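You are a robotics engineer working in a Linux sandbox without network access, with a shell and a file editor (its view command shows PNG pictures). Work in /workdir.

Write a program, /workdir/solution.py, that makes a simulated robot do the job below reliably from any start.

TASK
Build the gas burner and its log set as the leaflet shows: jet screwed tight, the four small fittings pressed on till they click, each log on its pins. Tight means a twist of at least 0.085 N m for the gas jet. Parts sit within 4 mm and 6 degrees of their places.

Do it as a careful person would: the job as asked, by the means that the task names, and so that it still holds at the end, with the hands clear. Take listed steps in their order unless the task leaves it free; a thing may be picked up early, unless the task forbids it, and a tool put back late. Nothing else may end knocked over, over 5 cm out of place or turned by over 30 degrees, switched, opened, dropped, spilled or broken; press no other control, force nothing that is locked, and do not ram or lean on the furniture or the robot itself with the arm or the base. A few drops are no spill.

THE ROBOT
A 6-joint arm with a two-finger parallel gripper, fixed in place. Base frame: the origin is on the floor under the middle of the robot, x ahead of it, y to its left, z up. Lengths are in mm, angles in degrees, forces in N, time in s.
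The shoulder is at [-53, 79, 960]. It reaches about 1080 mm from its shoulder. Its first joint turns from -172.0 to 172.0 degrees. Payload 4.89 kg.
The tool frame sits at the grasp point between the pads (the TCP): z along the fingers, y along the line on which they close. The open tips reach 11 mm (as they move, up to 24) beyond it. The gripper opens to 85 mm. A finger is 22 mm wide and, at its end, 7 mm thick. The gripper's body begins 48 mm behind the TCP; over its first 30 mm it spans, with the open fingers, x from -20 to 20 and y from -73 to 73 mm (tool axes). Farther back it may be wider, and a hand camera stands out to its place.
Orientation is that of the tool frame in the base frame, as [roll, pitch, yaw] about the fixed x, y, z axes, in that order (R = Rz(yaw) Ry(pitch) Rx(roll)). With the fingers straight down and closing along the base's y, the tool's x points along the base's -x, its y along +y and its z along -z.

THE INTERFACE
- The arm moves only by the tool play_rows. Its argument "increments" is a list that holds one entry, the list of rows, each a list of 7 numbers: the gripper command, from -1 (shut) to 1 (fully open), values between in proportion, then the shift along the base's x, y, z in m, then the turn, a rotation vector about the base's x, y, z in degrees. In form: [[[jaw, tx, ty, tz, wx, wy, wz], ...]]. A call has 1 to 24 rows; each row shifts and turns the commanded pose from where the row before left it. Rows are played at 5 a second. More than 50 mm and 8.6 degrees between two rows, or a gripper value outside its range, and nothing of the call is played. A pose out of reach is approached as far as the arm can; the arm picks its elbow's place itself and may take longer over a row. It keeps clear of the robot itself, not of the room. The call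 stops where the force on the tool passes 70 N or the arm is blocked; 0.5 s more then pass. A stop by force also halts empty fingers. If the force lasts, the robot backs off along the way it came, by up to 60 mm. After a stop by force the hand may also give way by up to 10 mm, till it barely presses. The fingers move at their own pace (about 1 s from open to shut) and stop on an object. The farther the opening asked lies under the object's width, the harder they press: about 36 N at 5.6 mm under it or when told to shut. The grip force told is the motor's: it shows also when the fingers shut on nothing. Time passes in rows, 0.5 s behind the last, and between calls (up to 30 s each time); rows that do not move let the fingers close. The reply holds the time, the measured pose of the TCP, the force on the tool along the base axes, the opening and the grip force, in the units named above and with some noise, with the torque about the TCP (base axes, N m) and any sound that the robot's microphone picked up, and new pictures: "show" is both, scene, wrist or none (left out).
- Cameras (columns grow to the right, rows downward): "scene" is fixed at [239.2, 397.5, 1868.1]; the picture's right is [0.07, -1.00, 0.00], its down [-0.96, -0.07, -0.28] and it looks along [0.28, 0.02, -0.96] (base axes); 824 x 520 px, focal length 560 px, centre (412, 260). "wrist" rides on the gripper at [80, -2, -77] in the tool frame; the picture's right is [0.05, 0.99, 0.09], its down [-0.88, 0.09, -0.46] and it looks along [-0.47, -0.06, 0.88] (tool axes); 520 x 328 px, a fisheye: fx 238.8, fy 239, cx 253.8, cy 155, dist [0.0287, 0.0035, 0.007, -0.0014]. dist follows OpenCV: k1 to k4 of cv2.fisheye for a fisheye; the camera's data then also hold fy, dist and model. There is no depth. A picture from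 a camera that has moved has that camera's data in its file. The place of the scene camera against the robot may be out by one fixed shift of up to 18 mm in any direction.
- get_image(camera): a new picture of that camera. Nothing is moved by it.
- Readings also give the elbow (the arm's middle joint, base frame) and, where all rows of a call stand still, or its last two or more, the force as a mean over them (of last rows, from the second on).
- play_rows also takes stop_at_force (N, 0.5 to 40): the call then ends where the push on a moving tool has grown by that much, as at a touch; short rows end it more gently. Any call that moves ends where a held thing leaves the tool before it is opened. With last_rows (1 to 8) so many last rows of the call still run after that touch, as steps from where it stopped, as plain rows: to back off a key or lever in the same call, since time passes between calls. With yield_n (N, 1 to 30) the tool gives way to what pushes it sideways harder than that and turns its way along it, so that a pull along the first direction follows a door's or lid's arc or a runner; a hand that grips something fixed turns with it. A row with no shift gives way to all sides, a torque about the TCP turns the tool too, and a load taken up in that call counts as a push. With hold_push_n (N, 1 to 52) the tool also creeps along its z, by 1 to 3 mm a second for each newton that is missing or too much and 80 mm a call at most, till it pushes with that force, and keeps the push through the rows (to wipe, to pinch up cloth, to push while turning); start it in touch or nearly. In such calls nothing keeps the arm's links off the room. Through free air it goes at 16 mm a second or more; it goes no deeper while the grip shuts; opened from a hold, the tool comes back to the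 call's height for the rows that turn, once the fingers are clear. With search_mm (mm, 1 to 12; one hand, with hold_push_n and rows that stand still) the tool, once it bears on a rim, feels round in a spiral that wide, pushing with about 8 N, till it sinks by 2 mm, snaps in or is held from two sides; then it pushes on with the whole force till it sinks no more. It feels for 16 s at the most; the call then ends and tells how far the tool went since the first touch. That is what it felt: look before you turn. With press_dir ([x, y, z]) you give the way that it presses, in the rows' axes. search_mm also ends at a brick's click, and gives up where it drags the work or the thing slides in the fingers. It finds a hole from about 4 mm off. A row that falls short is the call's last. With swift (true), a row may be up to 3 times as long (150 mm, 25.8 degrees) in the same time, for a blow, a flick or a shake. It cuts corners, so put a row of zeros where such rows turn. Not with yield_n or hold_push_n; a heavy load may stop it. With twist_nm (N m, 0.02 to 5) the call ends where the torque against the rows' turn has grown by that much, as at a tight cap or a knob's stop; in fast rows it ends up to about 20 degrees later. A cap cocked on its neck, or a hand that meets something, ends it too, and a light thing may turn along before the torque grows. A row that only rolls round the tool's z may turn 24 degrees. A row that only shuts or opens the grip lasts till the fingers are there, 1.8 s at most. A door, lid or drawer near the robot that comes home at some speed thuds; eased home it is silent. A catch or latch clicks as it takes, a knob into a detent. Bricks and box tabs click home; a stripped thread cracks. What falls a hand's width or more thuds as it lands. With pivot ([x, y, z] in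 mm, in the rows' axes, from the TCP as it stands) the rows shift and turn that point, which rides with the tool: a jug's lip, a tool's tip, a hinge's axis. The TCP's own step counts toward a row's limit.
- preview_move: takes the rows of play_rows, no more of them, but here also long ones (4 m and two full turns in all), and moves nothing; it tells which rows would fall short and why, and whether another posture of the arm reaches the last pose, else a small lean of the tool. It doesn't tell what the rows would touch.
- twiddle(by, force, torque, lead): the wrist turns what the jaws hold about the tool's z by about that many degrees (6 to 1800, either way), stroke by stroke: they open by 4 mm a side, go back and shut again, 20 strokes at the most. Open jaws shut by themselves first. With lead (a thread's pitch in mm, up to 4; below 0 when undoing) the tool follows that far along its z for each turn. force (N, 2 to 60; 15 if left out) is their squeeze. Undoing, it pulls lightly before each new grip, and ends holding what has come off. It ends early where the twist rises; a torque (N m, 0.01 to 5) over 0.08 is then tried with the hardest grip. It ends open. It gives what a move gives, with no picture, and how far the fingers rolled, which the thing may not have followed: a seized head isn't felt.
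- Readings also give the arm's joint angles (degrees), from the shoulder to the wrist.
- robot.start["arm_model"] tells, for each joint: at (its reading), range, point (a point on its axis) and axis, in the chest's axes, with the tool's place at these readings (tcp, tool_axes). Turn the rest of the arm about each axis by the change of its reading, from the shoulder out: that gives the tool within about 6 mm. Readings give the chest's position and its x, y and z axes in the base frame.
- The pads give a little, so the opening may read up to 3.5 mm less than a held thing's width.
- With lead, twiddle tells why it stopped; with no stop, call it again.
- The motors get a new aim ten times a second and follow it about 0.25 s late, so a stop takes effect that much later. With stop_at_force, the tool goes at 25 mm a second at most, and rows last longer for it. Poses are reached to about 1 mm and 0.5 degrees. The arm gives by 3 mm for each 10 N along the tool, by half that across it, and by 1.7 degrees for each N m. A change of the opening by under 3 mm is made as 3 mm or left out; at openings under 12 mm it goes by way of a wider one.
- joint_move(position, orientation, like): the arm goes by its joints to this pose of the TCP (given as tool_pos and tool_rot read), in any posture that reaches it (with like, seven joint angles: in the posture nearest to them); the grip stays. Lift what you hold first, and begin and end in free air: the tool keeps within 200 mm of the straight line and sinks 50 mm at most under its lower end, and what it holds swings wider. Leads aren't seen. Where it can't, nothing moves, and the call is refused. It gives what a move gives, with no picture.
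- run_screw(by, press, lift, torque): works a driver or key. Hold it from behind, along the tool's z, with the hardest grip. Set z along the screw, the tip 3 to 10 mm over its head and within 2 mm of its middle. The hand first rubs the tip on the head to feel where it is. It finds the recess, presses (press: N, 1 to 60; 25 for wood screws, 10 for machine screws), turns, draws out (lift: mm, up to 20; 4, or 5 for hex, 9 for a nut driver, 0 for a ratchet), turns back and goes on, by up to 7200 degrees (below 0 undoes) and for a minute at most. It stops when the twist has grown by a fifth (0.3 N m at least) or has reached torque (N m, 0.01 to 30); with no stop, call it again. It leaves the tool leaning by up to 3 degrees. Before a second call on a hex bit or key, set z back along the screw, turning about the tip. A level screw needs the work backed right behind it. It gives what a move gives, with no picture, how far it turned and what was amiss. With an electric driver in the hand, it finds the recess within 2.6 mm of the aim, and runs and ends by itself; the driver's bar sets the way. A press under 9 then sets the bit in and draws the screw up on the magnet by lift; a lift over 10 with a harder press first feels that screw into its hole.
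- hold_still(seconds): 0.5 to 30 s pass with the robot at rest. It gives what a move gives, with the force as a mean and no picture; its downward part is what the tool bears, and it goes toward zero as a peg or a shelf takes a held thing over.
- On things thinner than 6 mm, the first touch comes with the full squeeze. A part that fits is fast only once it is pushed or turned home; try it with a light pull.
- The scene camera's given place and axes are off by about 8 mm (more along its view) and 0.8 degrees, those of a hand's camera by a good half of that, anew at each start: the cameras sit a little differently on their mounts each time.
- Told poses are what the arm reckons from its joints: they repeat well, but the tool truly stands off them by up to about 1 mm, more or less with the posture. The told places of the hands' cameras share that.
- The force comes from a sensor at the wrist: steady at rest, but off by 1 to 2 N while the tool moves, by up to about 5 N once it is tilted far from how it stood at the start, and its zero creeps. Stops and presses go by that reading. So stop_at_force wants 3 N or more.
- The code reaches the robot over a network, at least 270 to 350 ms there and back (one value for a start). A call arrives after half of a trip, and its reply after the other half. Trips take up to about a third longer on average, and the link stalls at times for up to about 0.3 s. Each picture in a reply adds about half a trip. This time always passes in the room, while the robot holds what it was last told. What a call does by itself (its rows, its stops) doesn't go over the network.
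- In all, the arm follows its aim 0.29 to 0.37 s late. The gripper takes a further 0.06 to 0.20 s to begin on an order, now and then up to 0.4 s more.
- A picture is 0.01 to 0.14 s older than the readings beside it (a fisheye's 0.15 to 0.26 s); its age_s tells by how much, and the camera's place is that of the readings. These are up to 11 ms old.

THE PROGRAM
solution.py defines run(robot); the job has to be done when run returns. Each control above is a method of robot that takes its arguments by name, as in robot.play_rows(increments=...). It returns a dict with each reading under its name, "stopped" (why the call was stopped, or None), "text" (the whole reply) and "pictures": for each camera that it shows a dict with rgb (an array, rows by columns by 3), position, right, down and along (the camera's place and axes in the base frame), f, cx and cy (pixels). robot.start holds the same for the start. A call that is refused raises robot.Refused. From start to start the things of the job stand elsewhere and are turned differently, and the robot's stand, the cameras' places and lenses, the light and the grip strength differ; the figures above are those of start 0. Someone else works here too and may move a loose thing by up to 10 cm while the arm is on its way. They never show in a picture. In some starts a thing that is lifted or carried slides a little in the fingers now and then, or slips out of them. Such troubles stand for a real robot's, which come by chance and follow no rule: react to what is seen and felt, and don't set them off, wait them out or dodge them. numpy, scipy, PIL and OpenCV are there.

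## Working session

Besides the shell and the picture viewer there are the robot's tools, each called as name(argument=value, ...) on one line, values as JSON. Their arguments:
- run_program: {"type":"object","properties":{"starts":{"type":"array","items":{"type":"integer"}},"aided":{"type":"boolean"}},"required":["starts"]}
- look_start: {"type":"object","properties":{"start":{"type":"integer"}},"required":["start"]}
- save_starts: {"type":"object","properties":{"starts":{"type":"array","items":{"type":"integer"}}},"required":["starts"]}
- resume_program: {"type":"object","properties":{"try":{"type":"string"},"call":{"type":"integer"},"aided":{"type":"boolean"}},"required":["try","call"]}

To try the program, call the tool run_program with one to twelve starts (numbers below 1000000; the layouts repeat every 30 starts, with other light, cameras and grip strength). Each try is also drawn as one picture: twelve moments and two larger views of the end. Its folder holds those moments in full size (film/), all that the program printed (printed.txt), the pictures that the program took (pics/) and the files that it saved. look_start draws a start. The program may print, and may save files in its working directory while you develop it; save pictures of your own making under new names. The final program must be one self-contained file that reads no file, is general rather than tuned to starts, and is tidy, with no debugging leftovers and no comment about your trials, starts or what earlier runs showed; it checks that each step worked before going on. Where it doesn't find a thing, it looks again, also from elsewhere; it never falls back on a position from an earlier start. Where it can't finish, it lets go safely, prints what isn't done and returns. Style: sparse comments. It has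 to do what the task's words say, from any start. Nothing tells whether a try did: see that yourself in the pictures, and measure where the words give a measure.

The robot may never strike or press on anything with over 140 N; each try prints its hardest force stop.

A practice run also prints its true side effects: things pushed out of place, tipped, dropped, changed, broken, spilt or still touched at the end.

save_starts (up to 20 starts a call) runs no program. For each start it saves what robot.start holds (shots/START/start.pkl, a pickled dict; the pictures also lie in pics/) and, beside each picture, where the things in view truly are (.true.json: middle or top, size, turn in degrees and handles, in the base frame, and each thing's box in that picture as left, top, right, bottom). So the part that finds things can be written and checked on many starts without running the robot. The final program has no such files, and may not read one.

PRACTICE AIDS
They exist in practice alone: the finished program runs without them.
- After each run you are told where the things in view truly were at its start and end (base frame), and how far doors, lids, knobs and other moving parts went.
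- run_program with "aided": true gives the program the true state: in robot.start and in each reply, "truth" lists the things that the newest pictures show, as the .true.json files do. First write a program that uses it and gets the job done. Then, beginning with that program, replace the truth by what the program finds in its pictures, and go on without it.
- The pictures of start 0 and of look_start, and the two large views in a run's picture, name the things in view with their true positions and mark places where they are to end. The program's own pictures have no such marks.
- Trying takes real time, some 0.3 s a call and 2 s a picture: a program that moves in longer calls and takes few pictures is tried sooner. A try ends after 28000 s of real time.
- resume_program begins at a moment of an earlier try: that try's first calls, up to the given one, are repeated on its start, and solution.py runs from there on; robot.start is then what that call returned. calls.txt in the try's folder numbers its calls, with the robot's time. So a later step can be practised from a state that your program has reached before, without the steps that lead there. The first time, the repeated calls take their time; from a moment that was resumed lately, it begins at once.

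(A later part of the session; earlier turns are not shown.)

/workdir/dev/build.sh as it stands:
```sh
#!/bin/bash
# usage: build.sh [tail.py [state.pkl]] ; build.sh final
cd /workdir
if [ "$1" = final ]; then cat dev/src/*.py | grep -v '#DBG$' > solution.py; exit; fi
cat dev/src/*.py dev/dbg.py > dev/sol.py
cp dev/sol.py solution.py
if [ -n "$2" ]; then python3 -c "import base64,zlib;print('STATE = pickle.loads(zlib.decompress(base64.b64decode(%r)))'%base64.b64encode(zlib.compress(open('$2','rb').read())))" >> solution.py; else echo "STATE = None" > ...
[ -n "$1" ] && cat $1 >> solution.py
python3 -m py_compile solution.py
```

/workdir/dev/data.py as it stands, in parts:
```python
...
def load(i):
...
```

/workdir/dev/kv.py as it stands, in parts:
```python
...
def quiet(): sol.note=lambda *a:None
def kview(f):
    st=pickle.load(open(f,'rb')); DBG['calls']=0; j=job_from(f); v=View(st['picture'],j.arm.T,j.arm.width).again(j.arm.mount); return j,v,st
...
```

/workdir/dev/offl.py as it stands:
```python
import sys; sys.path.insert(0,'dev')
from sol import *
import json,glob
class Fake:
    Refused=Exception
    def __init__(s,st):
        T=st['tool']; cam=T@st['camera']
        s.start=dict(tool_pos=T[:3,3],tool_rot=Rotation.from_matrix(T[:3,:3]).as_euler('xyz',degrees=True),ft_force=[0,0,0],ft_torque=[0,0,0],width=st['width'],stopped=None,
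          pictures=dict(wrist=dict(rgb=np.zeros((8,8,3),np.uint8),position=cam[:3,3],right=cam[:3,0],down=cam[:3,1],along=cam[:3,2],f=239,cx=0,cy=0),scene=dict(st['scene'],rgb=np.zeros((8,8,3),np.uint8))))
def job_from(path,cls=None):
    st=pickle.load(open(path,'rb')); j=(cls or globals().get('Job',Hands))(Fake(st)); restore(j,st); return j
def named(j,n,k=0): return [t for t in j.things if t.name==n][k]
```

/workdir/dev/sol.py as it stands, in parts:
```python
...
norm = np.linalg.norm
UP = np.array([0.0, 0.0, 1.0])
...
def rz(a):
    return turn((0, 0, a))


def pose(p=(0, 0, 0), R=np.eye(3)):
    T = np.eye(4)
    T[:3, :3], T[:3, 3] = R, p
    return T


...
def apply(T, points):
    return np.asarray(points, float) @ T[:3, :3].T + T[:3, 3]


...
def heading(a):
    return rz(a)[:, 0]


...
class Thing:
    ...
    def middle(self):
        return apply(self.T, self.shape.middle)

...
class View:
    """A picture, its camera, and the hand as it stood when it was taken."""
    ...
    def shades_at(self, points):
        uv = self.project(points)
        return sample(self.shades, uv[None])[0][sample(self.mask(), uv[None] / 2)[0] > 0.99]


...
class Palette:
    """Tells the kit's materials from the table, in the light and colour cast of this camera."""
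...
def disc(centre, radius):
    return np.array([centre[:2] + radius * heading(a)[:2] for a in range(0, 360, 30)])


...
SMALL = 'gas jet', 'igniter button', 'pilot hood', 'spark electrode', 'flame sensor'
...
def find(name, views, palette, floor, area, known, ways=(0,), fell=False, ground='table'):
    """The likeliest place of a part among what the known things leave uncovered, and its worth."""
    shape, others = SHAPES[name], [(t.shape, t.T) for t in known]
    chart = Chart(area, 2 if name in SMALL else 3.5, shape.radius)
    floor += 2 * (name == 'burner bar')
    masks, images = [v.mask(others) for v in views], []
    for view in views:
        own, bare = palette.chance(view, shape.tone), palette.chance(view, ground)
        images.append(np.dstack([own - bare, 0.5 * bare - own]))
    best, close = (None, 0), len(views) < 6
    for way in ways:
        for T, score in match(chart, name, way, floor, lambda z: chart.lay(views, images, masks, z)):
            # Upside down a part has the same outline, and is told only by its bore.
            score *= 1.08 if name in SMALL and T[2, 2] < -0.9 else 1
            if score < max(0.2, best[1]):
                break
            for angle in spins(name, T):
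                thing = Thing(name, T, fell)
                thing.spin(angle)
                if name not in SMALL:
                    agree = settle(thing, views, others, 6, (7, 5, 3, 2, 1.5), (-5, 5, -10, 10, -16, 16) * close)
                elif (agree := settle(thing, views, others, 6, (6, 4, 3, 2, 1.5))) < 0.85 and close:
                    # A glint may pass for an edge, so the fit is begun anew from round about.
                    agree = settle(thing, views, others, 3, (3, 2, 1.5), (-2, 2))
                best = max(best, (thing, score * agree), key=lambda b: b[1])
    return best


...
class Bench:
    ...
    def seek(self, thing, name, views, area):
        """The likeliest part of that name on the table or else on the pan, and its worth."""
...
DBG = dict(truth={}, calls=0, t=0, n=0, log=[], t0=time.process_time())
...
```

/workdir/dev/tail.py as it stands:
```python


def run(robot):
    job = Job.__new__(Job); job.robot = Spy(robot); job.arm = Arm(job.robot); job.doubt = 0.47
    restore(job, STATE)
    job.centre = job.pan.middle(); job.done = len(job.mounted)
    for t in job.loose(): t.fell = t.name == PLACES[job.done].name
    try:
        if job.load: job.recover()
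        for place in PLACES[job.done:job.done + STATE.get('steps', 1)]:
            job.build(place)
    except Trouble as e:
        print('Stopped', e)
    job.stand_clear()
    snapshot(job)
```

```bash
cd /workdir; python3 -c "
import json;d=json.load(open('shots/301/pics/000_scene.true.json'));print(str(d)[:500])"; cat > dev/t_col2.py <<'EOF'
from kv import *
R=[]
for d in sorted(glob.glob('shots/[234]??')):
    try: tr=json.load(open(d+'/pics/000_scene.true.json'))
    except: continue
    tr=tr if isinstance(tr,list) else tr.get('things',tr)
    p=[t for t in tr if t['name']=='burner pan']
    if not p:
        for s in range(int(d[6:])%30,420,30):
            try: p=p or [t for t in json.load(open(f'shots/{s}/pics/000_scene.true.json')) if t['name']=='burner pan']
            except: pass
    if not p:
        f=[f for f in glob.glob('runs/0[45]*_start*/s00*.pkl') if int(f.split('start')[1].split('/')[0])%30==int(d[6:])%30]
        if not f: continue
        T=pickle.load(open(f[0],'rb'))['things'][0][1]
    else: T=pose(np.array(p[0]['centre'])-25*UP,rz(p[0]['yaw']))
    v=View(pickle.load(open(d+'/start.pkl','rb'))['pictures']['scene'])
    pal=Palette(T,[v]); deck=np.median(v.shades_at(apply(T,[(x,y,16) for x in range(-140,140,10) for y in range(-90,90,10)])),axis=0)
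    R.append((int(d[6:]),*pal.table[1:],pal.level-deck[0],pal.level))
R=np.array(R); print(len(R)); print(R[:3])
for name,key in (('grey',np.hypot(R[:,1]-0.04,(R[:,2]-0.07)*0.7)),('warm',-R[:,1]-0.3*R[:,2]),('yellow',-R[:,2]),('dark',R[:,3]),('light',-R[:,3]),('dim',R[:,4]),('bright',-R[:,4])):
    print(name,[(int(r[0]),*[float(x) for x in r[1:].round(2)]) for r in R[np.argsort(key)[:(7 if name=='grey' else 3)]]])
EOF
python3 dev/t_col2.py
```

```text
{'time_s': 0.0, 'things': [{'name': 'burner bar', 'centre': [346.0, 677.0, 758.0], 'size': [268.0, 29.0, 22.0], 'yaw': 65.0, 'tilt': 0, 'foot_top_z': [747.0, 769.0], 'box': [287, 201, 334, 333]}, {'name': 'grate bar', 'centre': [615.0, 312.0, 782.0], 'size': [32.0, 154.0, 78.0], 'yaw': 75.0, 'tilt': 0, 'foot_top_z': [743.0, 821.0], 'box': [505, 283, 590, 338]}, {'name': 'grate bar', 'centre': [787.0, 270.0, 782.0], 'size': [32.0, 154.0, 78.0], 'yaw': -78.0, 'tilt': 0, 'foot_top_z': [743.0, 821.0
108
[[212.     0.09   0.17   0.38   4.82]
 [218.     0.08   0.16   0.59   4.79]
 [220.     0.07   0.2    0.49   5.06]]
grey [(401, 0.04, 0.05, 0.5, 4.93), (399, 0.02, 0.04, 0.33, 4.59), (353, 0.0, 0.02, 0.67, 4.89), (345, 0.05, 0.17, 0.57, 4.94), (344, 0.09, 0.15, 0.51, 4.96), (349, 0.11, 0.12, 0.67, 4.94), (218, 0.08, 0.16, 0.59, 4.79)]
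warm [(340, 0.2, 0.2, 0.62, 4.8), (377, 0.18, 0.13, 0.61, 4.94), (331, 0.16, 0.21, 0.5, 4.75)]
yellow [(325, 0.04, 0.42, 0.54, 4.88), (371, 0.05, 0.41, 0.3, 4.81), (390, 0.07, 0.38, 0.5, 4.85)]
dark [(347, 0.04, 0.31, 0.26, 4.71), (371, 0.05, 0.41, 0.3, 4.81), (396, 0.09, 0.24, 0.3, 4.76)]
light [(330, 0.1, 0.14, 0.77, 5.16), (382, 0.05, 0.29, 0.71, 4.86), (368, 0.06, 0.19, 0.71, 5.28)]
dim [(399, 0.02, 0.04, 0.33, 4.59), (313, 0.04, 0.23, 0.32, 4.63), (355, 0.08, 0.21, 0.59, 4.64)]
bright [(368, 0.06, 0.19, 0.71, 5.28), (342, 0.07, 0.24, 0.56, 5.21), (310, 0.12, 0.14, 0.64, 5.17)]
```

```bash
cd /workdir; sed 's/best = max(best, (thing, score \* agree), key=lambda b: b\[1\])/best = max(best, (thing, score * agree), key=lambda b: b[1]); DBG.setdefault("c",[]).append((score,agree,thing))/; s/if score < max(0.2, best\[1\]):/if score < max(0.05, best[1]):/' dev/sol.py > /tmp/s.py; cp /tmp/s.py dev/sol.py; cat > dev/t_worth.py <<'EOF'
from kv import *
import time
quiet(); half=int(sys.argv[1]); rng=np.random.default_rng(half); t0=time.time()
fs=sorted(glob.glob('runs/0[45]*_start*/k*_spot*.pkl'),key=lambda f:(not any('start%d/'%s in f for s in (212,218,164,172,220,175,196,199)),hash(f)%1000 if 0 else f))
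for f in fs[half::2]:
    if time.time()-t0>520: break
    st=pickle.load(open(f,'rb')); k=int(f.split('spot')[1][:-4])
    if st['things'][k][0] in SMALL or not st['truth'] or len(st['things'])<16: continue
    j,v,st=kview(f); t=j.things[k]
    if norm(v.T[:3,3]-t.middle())>290: continue
    for kind in 'TFF':
        DBG['c']=[]
        if kind=='T': j.seek(t,t.name,[v],disc(t.middle(),40))
        else:
            p=t.middle()+heading(rng.uniform(0,360))*rng.uniform(40,110)
            find(t.name,[v],j.palette,j.table.height,disc(p,40),[x for x in j.things if x.name!='wooden rest' and (x is not t or rng.random()<0.5)])
        if not DBG['c']: continue
        s,a,u=max(DBG['c'],key=lambda c:c[0]**0.5*c[1])
        e=min(norm(u.middle()-x['centre']) for x in st['truth'][t.name])
        print(f[5:-4],t.name.split()[0],'T' if e<5 else 'F',f'{s:.2f} {a:.2f} {s*a:.2f} {s**.5*a:.2f} {e:.0f}',flush=True)
EOF
(python3 dev/t_worth.py 0 > dev/a.out & python3 dev/t_worth.py 1 > dev/b.out; wait); cat dev/a.out dev/b.out | wc -l; cat dev/a.out dev/b.out | awk '$3=="T"' | sort -k7,7n | uniq | head -12; echo; cat dev/a.out dev/b.out | awk '$3=="F"' | sort -k7,7nr | head -22; dev/build.sh
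```

```text
1273
042_start62/k0163_spot9 charred T 0.42 0.14 0.06 0.09 4
042_start62/k0050_spot8 birch T 0.72 0.19 0.14 0.16 2
048_start177/k0717_spot8 birch T 0.35 0.33 0.11 0.19 4
045_start107/k0158_spot2 oak T 0.94 0.20 0.19 0.20 4
042_start62/k0294_spot8 birch T 0.75 0.25 0.19 0.21 2
049_start180/k0388_spot6 grate T 0.22 0.46 0.10 0.21 3
042_start62/k0052_spot8 birch T 0.75 0.25 0.19 0.22 2
042_start62/k0084_spot8 birch T 0.47 0.32 0.15 0.22 5
042_start62/k0314_spot8 birch T 0.69 0.27 0.19 0.23 2
048_start170/k0402_spot3 ash T 0.54 0.32 0.18 0.24 5
055_start212/k0503_spot15 ash T 0.28 0.46 0.13 0.25 2
042_start90/k0133_spot4 burner T 0.31 0.49 0.15 0.27 5

042_start107/k0082_spot9 charred F 1.28 1.00 1.28 1.13 136
042_start107/k0084_spot9 charred F 1.22 1.00 1.22 1.11 136
042_start107/k0084_spot9 charred F 1.22 1.00 1.22 1.10 136
042_start107/k0082_spot9 charred F 1.02 1.00 1.02 1.01 136
052_start177/k0507_spot7 birch F 0.96 0.96 0.92 0.94 36
049_start199/k0099_spot4 burner F 0.75 0.96 0.72 0.83 7
055_start220/k0112_spot4 burner F 0.78 0.94 0.73 0.83 7
048_start153/k0071_spot4 burner F 0.75 0.95 0.70 0.82 7
048_start156/k0095_spot4 burner F 0.77 0.91 0.70 0.80 7
048_start156/k0095_spot4 burner F 0.76 0.90 0.68 0.78 7
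048_start161/k0087_spot4 burner F 0.72 0.92 0.66 0.78 7
048_start158/k0129_spot4 burner F 0.79 0.86 0.68 0.76 7
049_start185/k0076_spot4 burner F 0.68 0.91 0.62 0.75 7
052_start177/k0494_spot7 birch F 1.15 0.70 0.81 0.75 8
049_start185/k0076_spot4 burner F 0.67 0.91 0.61 0.74 7
049_start198/k0087_spot4 burner F 0.66 0.91 0.60 0.74 7
042_start62/k0326_spot4 burner F 0.71 0.87 0.62 0.73 7
051_start189/k0493_spot7 birch F 0.53 1.00 0.53 0.73 5
042_start107/k0398_spot4 burner F 0.77 0.82 0.63 0.72 6
048_start158/k0129_spot4 burner F 0.65 0.86 0.56 0.69 7
049_start198/k0087_spot4 burner F 0.51 0.91 0.47 0.66 7
052_start177/k0494_spot7 birch F 0.97 0.66 0.64 0.65 8
```

```bash
cd /workdir && wc -l dev/src/*.py && cat dev/src/04_finding.py
```

```text
   92 dev/src/01_geometry.py
  187 dev/src/02_models.py
  223 dev/src/03_vision.py
  265 dev/src/04_finding.py
  208 dev/src/05_arm.py
  149 dev/src/06_grasps.py
  246 dev/src/07_bench.py
  244 dev/src/08_hands.py
  196 dev/src/09_job.py
 1810 total
# ---------------------------------------------------------------- finding things

# Mean and spread of log brightness against the table, and of log red/green and green/blue against the pan.
TONES = {
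    'white': ((0.28, 0.03, 0.07), (0.22, 0.03, 0.04)),
    'shine': ((0.06, 0.01, 0.04), (0.22, 0.025, 0.035)),
    'paper': ((-0.05, 0.03, 0.08), (0.35, 0.03, 0.045)),
    'ash': ((-0.40, 0.07, 0.09), (0.25, 0.035, 0.045)),
    'pan': ((-0.55, 0.0, 0.0), (0.17, 0.02, 0.025)),
    'iron': ((-1.0, 0.04, 0.05), (0.22, 0.04, 0.06)),
    'oak': ((-0.79, 0.27, 0.30), (0.24, 0.05, 0.10)),
    'wood': ((-0.15, 0.23, 0.30), (0.22, 0.05, 0.11)),
    'brass': ((-0.50, 0.26, 0.72), (0.36, 0.08, 0.22)),
    'copper': ((-0.59, 0.55, 0.57), (0.34, 0.12, 0.22)),
    'red': ((-0.59, 0.96, 0.09), (0.25, 0.16, 0.20)),
}


class Palette:
    """Tells the kit's materials from the table, in the light and colour cast of this camera."""

    def __init__(self, pan, views):
        around = np.stack(np.meshgrid(np.arange(-190, 191, 5.0), np.arange(-140, 141, 5.0), [DECK]), -1)
        beyond = np.maximum(abs(around[..., 0]) - 155, abs(around[..., 1]) - 107)
        deck, table = [np.median(np.vstack([v.shades_at(apply(pan, around[zone])) for v in views]), axis=0)
                       for zone in (beyond < -10, beyond > 20)]
        self.neutral, self.table = deck * (0, 1, 1), (table - deck) * (0, 1, 1)
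        self.level = table[0]

    def chance(self, view, tone):
        """Per pixel, how likely it shows this material (or the table)."""
        if not view.chances:
            shades = view.shades - np.float32(self.neutral)
            plain = shades[::2, ::2][view.mask() > 0]
            plain = plain[(abs(plain[:, 1:] - self.table[1:]) < (0.035, 0.05)).all(1), 0]
            shades[..., 0] -= np.percentile(plain, 60) if len(plain) > 800 else self.level

            def density(mean, spread):
                d = ((shades - np.float32(mean)) / np.float32(spread)) ** 2 @ np.ones(3, np.float32)
                return (1 + d / 12) ** -7.5 / np.float32(np.prod(spread))

            table = density(self.table, (0.15, 0.02, 0.032)) \
                + 0.1 * density(self.table - (0.35, 0, 0), (0.2, 0.028, 0.05))
            kinds = {name: 0.3 * density(*TONES[name]) for name in TONES}
            kit = sum(kinds.values())
            view.chances = {name: np.float16(own / (0.9 * own + 0.1 * kit + table + 0.5))
                            for name, own in kinds.items()}
            view.chances['table'] = np.float16(table / (table + kit + 0.5))
        return np.float32(view.chances[tone])


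class Chart:
    """A level grid over a convex area, onto which pictures are laid."""

    def __init__(self, area, step, margin=0):
        low, high = area.min(0) - margin, area.max(0) + margin + step
        self.xy = np.dstack(np.meshgrid(np.arange(low[0], high[0], step), np.arange(low[1], high[1], step)))
        self.within = cv2.fillConvexPoly(np.zeros(self.xy.shape[:2], np.uint8), np.int32((area - low) / step), 1) > 0
        self.step = step

    def lay(self, views, images, masks, height):
        """The mean of the images on the plane at this height; zero where none sees it."""
        rows, cols = self.within.shape
        coarse = np.dstack(np.meshgrid(np.arange(-2.5, cols + 6, 4), np.arange(-2.5, rows + 6, 4)))
        points = np.dstack([self.xy[0, 0] + coarse * self.step, np.full(coarse.shape[:2], height)])
        total, weights = 0, 0.02
        for view, image, mask in zip(views, images, masks):
            found = np.dstack([view.project(points), unit(points - view.T[:3, 3])[..., 2] ** 4])
            found = cv2.resize(np.float32(found), None, fx=4, fy=4)[4:4 + rows, 4:4 + cols]
            weight = sample(mask, found[..., :2] / 2) * found[..., 2]
            total = total + np.atleast_3d(sample(image, found[..., :2])) * weight[..., None]
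            weights = weights + weight
        return total / weights[..., None]

    def peaks(self, score, count, apart):
        score = np.where(self.within, score, -9)
        for _ in range(count):
            at = np.unravel_index(score.argmax(), score.shape)
            yield at, score[at]
            score[norm(self.xy - self.xy[at], axis=2) < apart] = -9


def disc(centre, radius):
    return np.array([centre[:2] + radius * heading(a)[:2] for a in range(0, 360, 30)])


def resting(name, R):
    """The pose of a part that is turned by R, lies on the plane z = 0 and has its middle over the origin."""
    shape = SHAPES[name]
    return pose([*-(R @ shape.middle)[:2], -(shape.points @ R.T)[:, 2].min()], R)


SMALL = 'gas jet', 'igniter button', 'pilot hood', 'spark electrode', 'flame sensor'
SQUAT = 'gas jet', 'igniter button'
TOP_LOGS = 'birch log', 'charred log'
# The ways in which a part may lie, the usual one first.
LIES = {
    'gas jet': [np.eye(3), ry(90)],
    'igniter button': [np.eye(3), ry(90), ry(180)],
    'pilot hood': [ry(89), np.eye(3)],
    'spark electrode': [ry(90), np.eye(3)],
    'flame sensor': [ry(101), np.eye(3)],
    'grate bar': [np.eye(3), rx(98)],
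    'burner bar': [rx(a) for a in (0, 90, -90, 180)],
    'oak log': [rx(a) for a in (0, 48, 90, 126)],
    'ash log': [rx(a) for a in (0, 52, 90, 123)],
    'birch log': [rx(a) for a in (0, 52, 90, 129)],
    'charred log': [rx(a) for a in (0, 52, 90, 129)],
}


def propped(thing):
    """Whether a part may rest on something other than the table."""
    return thing.name == 'burner bar' or thing.fell and thing.name not in SMALL


def roll_of(thing):
    """How far a log or the burner bar has rolled over."""
    angle = np.degrees(np.arctan2(thing.T[2, 1], thing.T[2, 2]))
    return angle if abs(angle) > 30 and thing.name not in (*SMALL, 'grate bar') else 0


def bark(thing, view):
    """The pattern along the upper side of a top log."""
    x, y = np.meshgrid(np.arange(-38.0, 39), np.arange(-7.0, 8))
    points = apply(thing.T, np.dstack([x, y, np.full(x.shape, thing.shape.box[1, 2])]))
    strip = cv2.GaussianBlur(sample(view.shades, view.project(points))[..., 0], (0, 0), 1)
    strip = strip - strip.mean(0) - strip.mean(1, keepdims=True) + strip.mean()
    return strip / (norm(strip) + 1e-9)


@lru_cache(None)
def stencils(name, way, step):
    """Height of a part's widest section, and for each yaw that section and the rim round it."""
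    shape, lie = SHAPES[name].core(), resting(name, LIES.get(name, [np.eye(3)])[way])
    n = int((norm(apply(lie, shape.points)[:, :2], axis=1).max() * 1.12 + 12) / step)
    grid = np.dstack(np.meshgrid(*[np.arange(-n, n + 1) * step] * 2))

    def section(T, height):
        return shape.holds(apply(inverse(T), np.dstack([grid, np.full(grid.shape[:2], height)])))

    heights = np.arange(1.5, 54, 2)
    areas = np.array([section(lie, h).sum() for h in heights])
    height = heights[areas > 0.98 * areas.max()].mean()
    span = 360 if abs(lie[2, 2]) < 0.9 or name == 'burner bar' else 1 if name in SMALL else 180
    out = []
    for yaw in np.arange(0, span, 15 if name in SMALL else 5):
        inside = section(pose(R=rz(yaw)) @ lie, height)
        away = cv2.distanceTransform(np.uint8(~inside), cv2.DIST_L2, 5) * step
        depth = cv2.distanceTransform(np.uint8(inside), cv2.DIST_L2, 5).max() * step
        rim = (away > 3 + 0.06 * depth) & (away < 10 + 0.2 * depth)
        out.append((pose(R=rz(yaw)) @ lie, np.float32(inside / inside.sum()), np.float32(rim / rim.sum())))
    return height, out


def match(chart, name, way, floor, layer):
    """Candidate poses of a part; layer(height) tells where it looks like the part and like its surroundings."""
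    height, turns = stencils(name, way, chart.step)
    like, unlike = cv2.split(layer(floor + height))
    best, which = np.full(like.shape, -9, np.float32), np.zeros(like.shape, int)
    for k, (_, inside, rim) in enumerate(turns):
        score = cv2.filter2D(like, -1, inside, borderType=0) + cv2.filter2D(unlike, -1, rim, borderType=0)
        which[score > best] = k
        best = np.maximum(best, score)
    for at, score in chart.peaks(best, 3, max(12, 0.3 * SHAPES[name].radius)):
        yield shifted(turns[which[at]][0], [*chart.xy[at], floor]), score


def find_pan(views, centre):
    """The pan's pose and the camera's error, from a dark grey oblong on a light, warm ground."""
    chart, images = Chart(disc(centre, 450), 6, 150), []
    for view in views:
        warm = view.shades @ np.float32([1, 1.5, 1.5])
        warm = np.clip(warm - np.percentile(warm[::2, ::2][view.mask() > 0], 70), -1, 0)
        images.append(np.dstack([-warm, warm]))
    masks = [v.mask() for v in views]
    found = []
    for T, _ in match(chart, 'burner pan', 0, centre[2], lambda z: chart.lay(views, images, masks, z)):
        for flip in (0, 180):
            found.append(calibrate(T @ pose(R=rz(flip)), views, np.eye(4)))
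    return max(found, key=lambda f: f[2])


class Table:
    """The table top's height and outline, and the wall along its far edge."""

    def __init__(self, pan, views, palette):
        self.height, chart = pan[2, 3], Chart(disc(pan[:3, 3], 950), 5)
        bare = chart.lay(views, [palette.chance(v, 'table') for v in views], [v.mask() for v in views], self.height)
        solid = cv2.morphologyEx(np.uint8(bare[..., 0] > 0.7), cv2.MORPH_OPEN, np.ones((5, 5)))
        _, labels, stats, _ = cv2.connectedComponentsWithStats(cv2.dilate(solid, np.ones((9, 9))))
        top = (labels == 1 + stats[1:, 4].argmax()) & (solid > 0)
        self.area = cv2.convexHull(np.float32(chart.xy[top]))[:, 0]
        a, b, c, _ = cv2.boxPoints(cv2.minAreaRect(self.area))
        back = unit(min(a - b, c - b, key=norm))
        back *= np.sign(back @ ((a + c) / 2 - SHOULDER[:2]))
        self.wall = np.r_[back, 0], (self.area @ back).max()

    def inset(self, thing):
        points = apply(thing.T, list(itertools.product(*thing.shape.box.T)))
        return min(cv2.pointPolygonTest(self.area, (float(x), float(y)), True) for x, y, _ in points)


def patches(name, views, palette, table, others):
    """Candidate poses of a large thing, from the patch that it hides of the table top."""
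    chart = Chart(table.area, 5, 60)
    images = [1 - 2 * palette.chance(v, 'table') for v in views]
    hidden = chart.lay(views, images, [v.mask(others) for v in views], table.height)[..., 0] * chart.within
    return [T for T, _ in match(chart, name, 0, table.height, lambda z: np.dstack([hidden, -hidden]))]


def find_leaflet(pan, views, palette, table):
    found = []
    for T in patches('leaflet', views, palette, table, [(pan.shape, pan.T)]):
        thing = Thing('leaflet', T)
        if T[:3, 1] @ (thing.middle() - SHOULDER) < 0:
            thing.spin(180)
        found.append((thing, settle(thing, views, (), 20, (9, 6, 4, 3, 2, 1.5))))
    return max(found, key=lambda f: f[1])[0]


def settle(thing, views, others=(), spread=6.0, reaches=(4, 3, 2, 1.5), shifts=()):
    """Refines the pose of a thing that lies still; returns the share of its outline that agrees."""
    tipping = (3, 4, 1.5) if propped(thing) and len(views) > 1 else (0.05, 0.05, 0.05)
    nudges = np.diag([1, 1, 0, 0, 0, 4])[[0, 1, 5] if thing.name in SMALL else [0]]
    thing.T, agree = fit_pose(thing.shape, thing.T, views, (spread, spread, *tipping, 10), others,
                              rz(bearing(thing.T[:3, 0])), reaches, starts=[d * n for d in shifts for n in nudges])
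    return agree


def spins(name, T):
    """Turns of a lying part that its stencil hardly tells apart."""
    if abs(T[2, 2]) < 0.9:
        return range(0, 360, 30 if name in SQUAT else 180)
    return {'burner bar': (0, 180), 'gas jet': (0, 20, 40)}.get(name, (0,))


def find(name, views, palette, floor, area, known, ways=(0,), fell=False, ground='table'):
    """The likeliest place of a part among what the known things leave uncovered, and its worth."""
    shape, others = SHAPES[name], [(t.shape, t.T) for t in known]
    chart = Chart(area, 2 if name in SMALL else 3.5, shape.radius)
    floor += 2 * (name == 'burner bar')
    masks, images = [v.mask(others) for v in views], []
    for view in views:
        own, bare = palette.chance(view, shape.tone), palette.chance(view, ground)
        images.append(np.dstack([own - bare, 0.5 * bare - own]))
    best, close = (None, 0), len(views) < 6
    for way in ways:
        for T, score in match(chart, name, way, floor, lambda z: chart.lay(views, images, masks, z)):
            # Upside down a part has the same outline, and is told only by its bore.
            score *= 1.08 if name in SMALL and T[2, 2] < -0.9 else 1
            if score < max(0.2, best[1]):
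                break
            for angle in spins(name, T):
                thing = Thing(name, T, fell)
                thing.spin(angle)
                if name not in SMALL:
                    agree = settle(thing, views, others, 6, (7, 5, 3, 2, 1.5), (-5, 5, -10, 10, -16, 16) * close)
                elif (agree := settle(thing, views, others, 6, (6, 4, 3, 2, 1.5))) < 0.85 and close:
                    # A glint may pass for an edge, so the fit is begun anew from round about.
                    agree = settle(thing, views, others, 3, (3, 2, 1.5), (-2, 2))
                best = max(best, (thing, score * agree), key=lambda b: b[1])
    return best
```

```bash
cd /workdir && cat dev/src/07_bench.py
```

```text
# ---------------------------------------------------------------- moving about and looking

SEARCH_ORDER = ['oak log', 'ash log', 'burner bar', 'grate bar', 'grate bar', 'birch log', 'birch log', 'charred log',
                'igniter button', 'flame sensor', 'pilot hood', 'spark electrode', 'gas jet']
SURE = 0.35
# Radius of each arc from which the table is surveyed, and the side to which the camera is turned on it.
ARCS = (620, -90), (480, -45), (700, -135)


class Bench:
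    """What the robot knows of the table, and how it moves over it."""

    def __init__(self, robot):
        self.robot, self.arm = robot, Arm(robot)
        self.things, self.mounted = [], []
        self.pan = self.table = self.palette = None
        self.load = self.held = None
        self.doubt = 0.47
        scene = View(robot.start['pictures']['scene']).T
        self.centre = scene[:3, 3] + scene[:3, 2] * (SHOULDER[2] - 220 - scene[2, 3]) / scene[2, 2]

    def room(self, *without):
        return Room(self.table, [t for t in self.things if t is not self.load and t not in without])

    def loose(self):
        return [t for t in self.things if t.name in HOLDS and t not in self.mounted]

    def scenery(self, *without):
        return [(t.shape, self.arm.T @ self.held if t is self.load else t.T) for t in self.things if t not in without]

    def gap(self, T):
        room = self.room()
        gap = room.hand_gap(T, self.arm.width)
        return min(gap, room.gap(self.load.shape.boxes, T @ self.held)) if self.load else gap

    def overhang(self, T):
        """How far the fingers and their load reach below the TCP."""
        points = corners(hand_boxes(round(self.arm.width))[:4], T)
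        if self.load:
            points = np.vstack([points, apply(T @ self.held, self.load.shape.points)])
        return T[2, 3] - points[:, 2].min()

    def route(self, goal):
        a, b = posture(self.arm.T), posture(goal)
        ends = [min(self.gap(T), 8) - 1.5 for T in (self.arm.T, goal)]
        if norm(goal[:3, 3] - self.arm.T[:3, 3]) < 70 and abs(a - b)[3:].max() < 25:
            path = between(self.arm.T, goal, 15, 4)
            if all(self.gap(T) > min(ends) for T in path):
                return path
        for height, radius in sorted(itertools.product((90, 120, 155, 200, 250, 310), (999, 600, 480, 380)),
                                     key=lambda v: v[0] - v[1] / 3):
            over = [np.r_[q[:2], max(q[2], self.table.height + height + self.overhang(T)), q[3:]]
                    for q, T in ((a, self.arm.T), (b, goal))]
            inner = [np.r_[q[0], min(q[1], radius), q[2:]] for q in over]
            legs = [sweep(p, q) for p, q in zip([a, over[0], *inner, over[1]], [over[0], *inner, over[1], b])]
            needs = ends[0], ends[0], 18, ends[1], ends[1]
            if all(self.gap(T) > needs[k] for k in (2, 1, 3, 0, 4) for T in legs[k]):
                return sum(legs, [])
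        raise Trouble('no free way for the arm')

    def go(self, goal):
        arm = self.arm
        for _ in range(2):
            if stop := arm.follow(self.route(goal)):
                raise Trouble(f'the arm {stop}')
            if norm(arm.T[:3, 3] - goal[:3, 3]) < 6:
                return
            note('short', arm.T[:3, 3] - goal[:3, 3], posture(goal))  #DBG
        BARRED.append(posture(goal))
        raise Trouble('the arm fell short of a pose')

    def view_of(self, target, distance, side=None, pitch=20):
        """Takes a picture of a point from the nearest free pose to the one asked."""
        side = bearing(self.arm.T[:3, 0]) if side is None else side
        changes = itertools.product(range(-165, 181, 15), range(-60, 21, 10), (0, 30, 60, 110))
        for veer, lean, more in sorted(changes, key=lambda c: abs(c[0]) / 3 + abs(c[1]) + c[2] / 2):
            T = self.arm.aimed(target, distance + more, hand_axes(side + veer, pitch + lean))
            if reachable(T) and T[2, 3] - self.overhang(T) > self.table.height + 45 and self.gap(T) > 22:
                self.go(T)
                return self.arm.look()
        raise Trouble('no free place to look from')

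    def overview(self, radius, side):
        """Pictures from along an arc high over the table."""
        turns = np.clip(bearing(self.centre - SHOULDER) + np.arange(-60, 49, 18), -91, 125)
        views = []
        for b in turns if bearing(self.arm.T[:3, 3] - SHOULDER) < turns[3] else turns[::-1]:
            T = pose(SHOULDER + radius * heading(b) + 80 * UP, hand_axes(b + side))
            if not self.table:
                self.arm.follow(sweep(posture(self.arm.T), posture(T)))
            elif self.gap(T) > 15:
                self.go(T)
            views.append(self.arm.look())
        return views

    def survey(self):
        """Finds the pan, the camera's error, the table and the parts."""
        views = []
        for arc in ARCS:
            views += self.overview(*arc)
            T, mount, agree = find_pan([v.again(self.arm.mount) for v in views], self.centre)
            if agree > 0.5:
                break
        else:
            raise Trouble('the burner pan is not to be seen')
        self.set_out(T, mount, views)
        inward = bearing(SHOULDER - self.pan.middle())
        for x, y, distance, side, pitch in ((-70, -20, 215, -120, 25), (70, -20, 215, -60, -5), (0, 0, 280, -20, 25),
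                                            (-60, -40, 235, 20, -15), (80, -30, 215, 70, 25), (0, -20, 235, 130, 5)):
            views.append(self.view_of(apply(T, (x, y, DECK)), distance, inward + side, pitch))
        for reaches in (9, 7, 5, 4, 3, 2), (2, 1.5, 1.5):
            T, mount, agree = calibrate(T, views, mount, (), reaches)
        note('pan', T[:3, 3], agree, 'mount', mount[:3, 3], turn_vector(mount[:3, :3]))  #DBG
        self.set_out(T, mount, views)
        arcs = list(ARCS[1:])
        for name in SEARCH_ORDER:
            while not self.discover(name, views, SURE) and arcs:
                views += self.overview(*arcs.pop())
        self.discover('wooden rest', views, 0)

    def set_out(self, T, mount, views):
        self.pan, self.arm.mount = Thing('burner pan', T), mount
        self.palette = Palette(T, [v.again(mount) for v in views])
        self.table = Table(T, views, self.palette)
        self.things = [self.pan, find_leaflet(self.pan, views, self.palette, self.table)]

    def discover(self, name, views, least):
        thing, worth = find(name, views, self.palette, self.table.height, self.table.area, self.things)
        note(name, worth, thing and off(thing))  #DBG
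        if worth > least:
            self.things.append(thing)
        return worth > least

    def seek(self, thing, name, views, area):
        """The likeliest part of that name on the table or else on the pan, and its worth."""
        known = [t for t in self.things[1:] if t is not thing and t.name != 'wooden rest']
        ways, floor = range(len(LIES[name]) if name in SMALL or thing.fell else 1), self.table.height
        found = find(name, views, self.palette, floor, area, known + [self.pan], ways, thing.fell)
        rim = cv2.convexHull(np.float32(apply(self.pan.T, self.pan.shape.points)[:, :2]))
        size, deck = cv2.intersectConvexConvex(np.float32(area), rim)
        if found[1] > SURE or size < 100:
            return found
        known.append(Thing('studs', self.pan.T))
        return find(name, views, self.palette, floor + DECK, deck[:, 0], known, ways, thing.fell, 'pan')

    def spot(self, thing, views, area, least=SURE):
        """Looks for a loose part in the pictures; tells whether it is there."""
        keep(self, f'spot{self.things.index(thing)}')  #DBG
        found, worth = self.seek(thing, thing.name, views, area)
        note('spot', thing.name, worth, found and off(found))  #DBG
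        if worth > least:
            thing.T = found.T
        draw(views[0], [(thing.shape, thing.T)], 'spot')  #DBG
        return worth > least

    def mistaken(self, thing, views):
        """Tells whether a small part looks more like another one, and if so swaps the two."""
        rivals = [t for t in self.loose() if t.name in SMALL and thing.name in SMALL]
        best = max(rivals, key=lambda t: self.seek(thing, t.name, views, disc(thing.middle(), 15))[1], default=thing)
        thing.T, best.T = best.T, thing.T
        if best is not thing: note('TROUBLE', 'mistaken', thing.name, best.name)  #DBG
        return best is not thing

    def search(self, thing):
        """Looks for a part round where it was, then all over the table."""
        place, side = thing.middle(), bearing(self.arm.T[:3, 0])
        return self.spot(thing, [self.view_of(place, 300, side + veer) for veer in (0, 80, -80)], disc(place, 200)) \
            or any(self.spot(thing, self.overview(*arc), self.table.area) for arc in ARCS)

    def close_views(self, thing):
        """Pictures of a part from close by, a long one lying across the first."""
        side = bearing(self.arm.T[:3, 0])
        if thing.name not in SMALL:
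            side += wrap(bearing(thing.T[:3, 0]) + 90 - side, 180)
        views = [self.view_of(thing.middle(), 160 + 0.4 * thing.shape.radius, side)]
        if propped(thing):
            side, end = bearing(self.arm.T[:3, 0]), 0.67 * thing.shape.radius * thing.T[:3, 0]
            views += [self.view_of(thing.middle() + s * end, 190, side + s * 90, -5) for s in (-1, 1)]
        return views

    def orient(self, thing, views, up):
        """Tells a top log's underside from its top: by the bark if it lies flat, else by how it was set down."""
        seen = bark(thing, views[0])
        if not thing.fell:
            thing.bark = seen
            return
        if roll_of(thing):
            over = thing.T[:3, 2] @ up < 0
        else:
            over = max(np.sum(thing.bark * s) for s in (seen, seen[::-1, ::-1])) < thing.likeness
            note('bark', max(np.sum(thing.bark * s) for s in (seen, seen[::-1, ::-1])))  #DBG
            thing.likeness -= 0.05 * over
        if over:
            thing.T = thing.T @ pose(2 * thing.shape.middle, rx(180))
            settle(thing, views, self.scenery(thing), 2)
        note('orient', over, roll_of(thing), off(thing))  #DBG

    def locate(self, thing):
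        """Finds a loose part from close by, wherever it has got to."""
        up = thing.T[:3, 2]
        for least in [1.5 * SURE] + [SURE] * 4:
            place, views = thing.middle(), self.close_views(thing)
            if self.spot(thing, views, disc(place, 40), least):
                if norm(thing.middle() - place) < 25 and not self.mistaken(thing, views):
                    if thing.name in TOP_LOGS:
                        self.orient(thing, views, up)
                    return
            elif not self.search(thing):
                break
        raise Trouble(f'the {thing.name} is not to be seen')

    def assembly(self):
        """The pan and what is mounted on it, as one shape."""
        return Shape(*[Solid(s.tone, apply(inverse(self.pan.T) @ t.T, s.points), s.trust)
                       for t in [self.pan] + self.mounted for s in t.shape.solids])

    def move_pan(self, T):
        change = T @ inverse(self.pan.T)
        for thing in [self.pan] + self.mounted:
            thing.T = change @ thing.T

    def register(self, view):
        """Fits the pan and what is on it to a fresh picture."""
        T, agree = fit_pose(self.assembly(), self.pan.T, [view], (2, 2, 0.6, 0.02, 0.02, 0.6),
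                            self.scenery(self.pan, *self.mounted), reaches=(4, 3, 2, 1.5))
        note('register', T[:3, 3] - self.pan.T[:3, 3], turn_vector(T[:3, :3] @ self.pan.T[:3, :3].T), agree)  #DBG
        if agree < self.doubt:
            if not self.search_pan():
                self.doubt = max(0.25, agree - 0.1)
            raise Trouble('the burner pan had to be found anew')
        self.move_pan(T)

    def search_pan(self):
        """Finds the pan from high up; tells whether it has moved."""
        views, others = self.overview(*ARCS[0]), self.scenery(self.pan, self.load, *self.mounted)
        shape, fits = self.assembly(), []
        for T in self.pan.T, *patches('burner pan', views, self.palette, self.table, others):
            T = T @ pose(R=rz(180 * (T[:3, 0] @ self.pan.T[:3, 0] < 0)))
            fits.append(fit_pose(shape, T, views, (20, 20, 0.1, 0.02, 0.02, 5), others, reaches=(9, 7, 5, 4, 3, 2)))
        T = max(fits, key=lambda f: f[1])[0]
        note('pan found', T[:3, 3] - self.pan.T[:3, 3], [f[1] for f in fits])  #DBG
        moved = norm(T[:3, 3] - self.pan.T[:3, 3]) > 3
        self.move_pan(T)
        return moved
```

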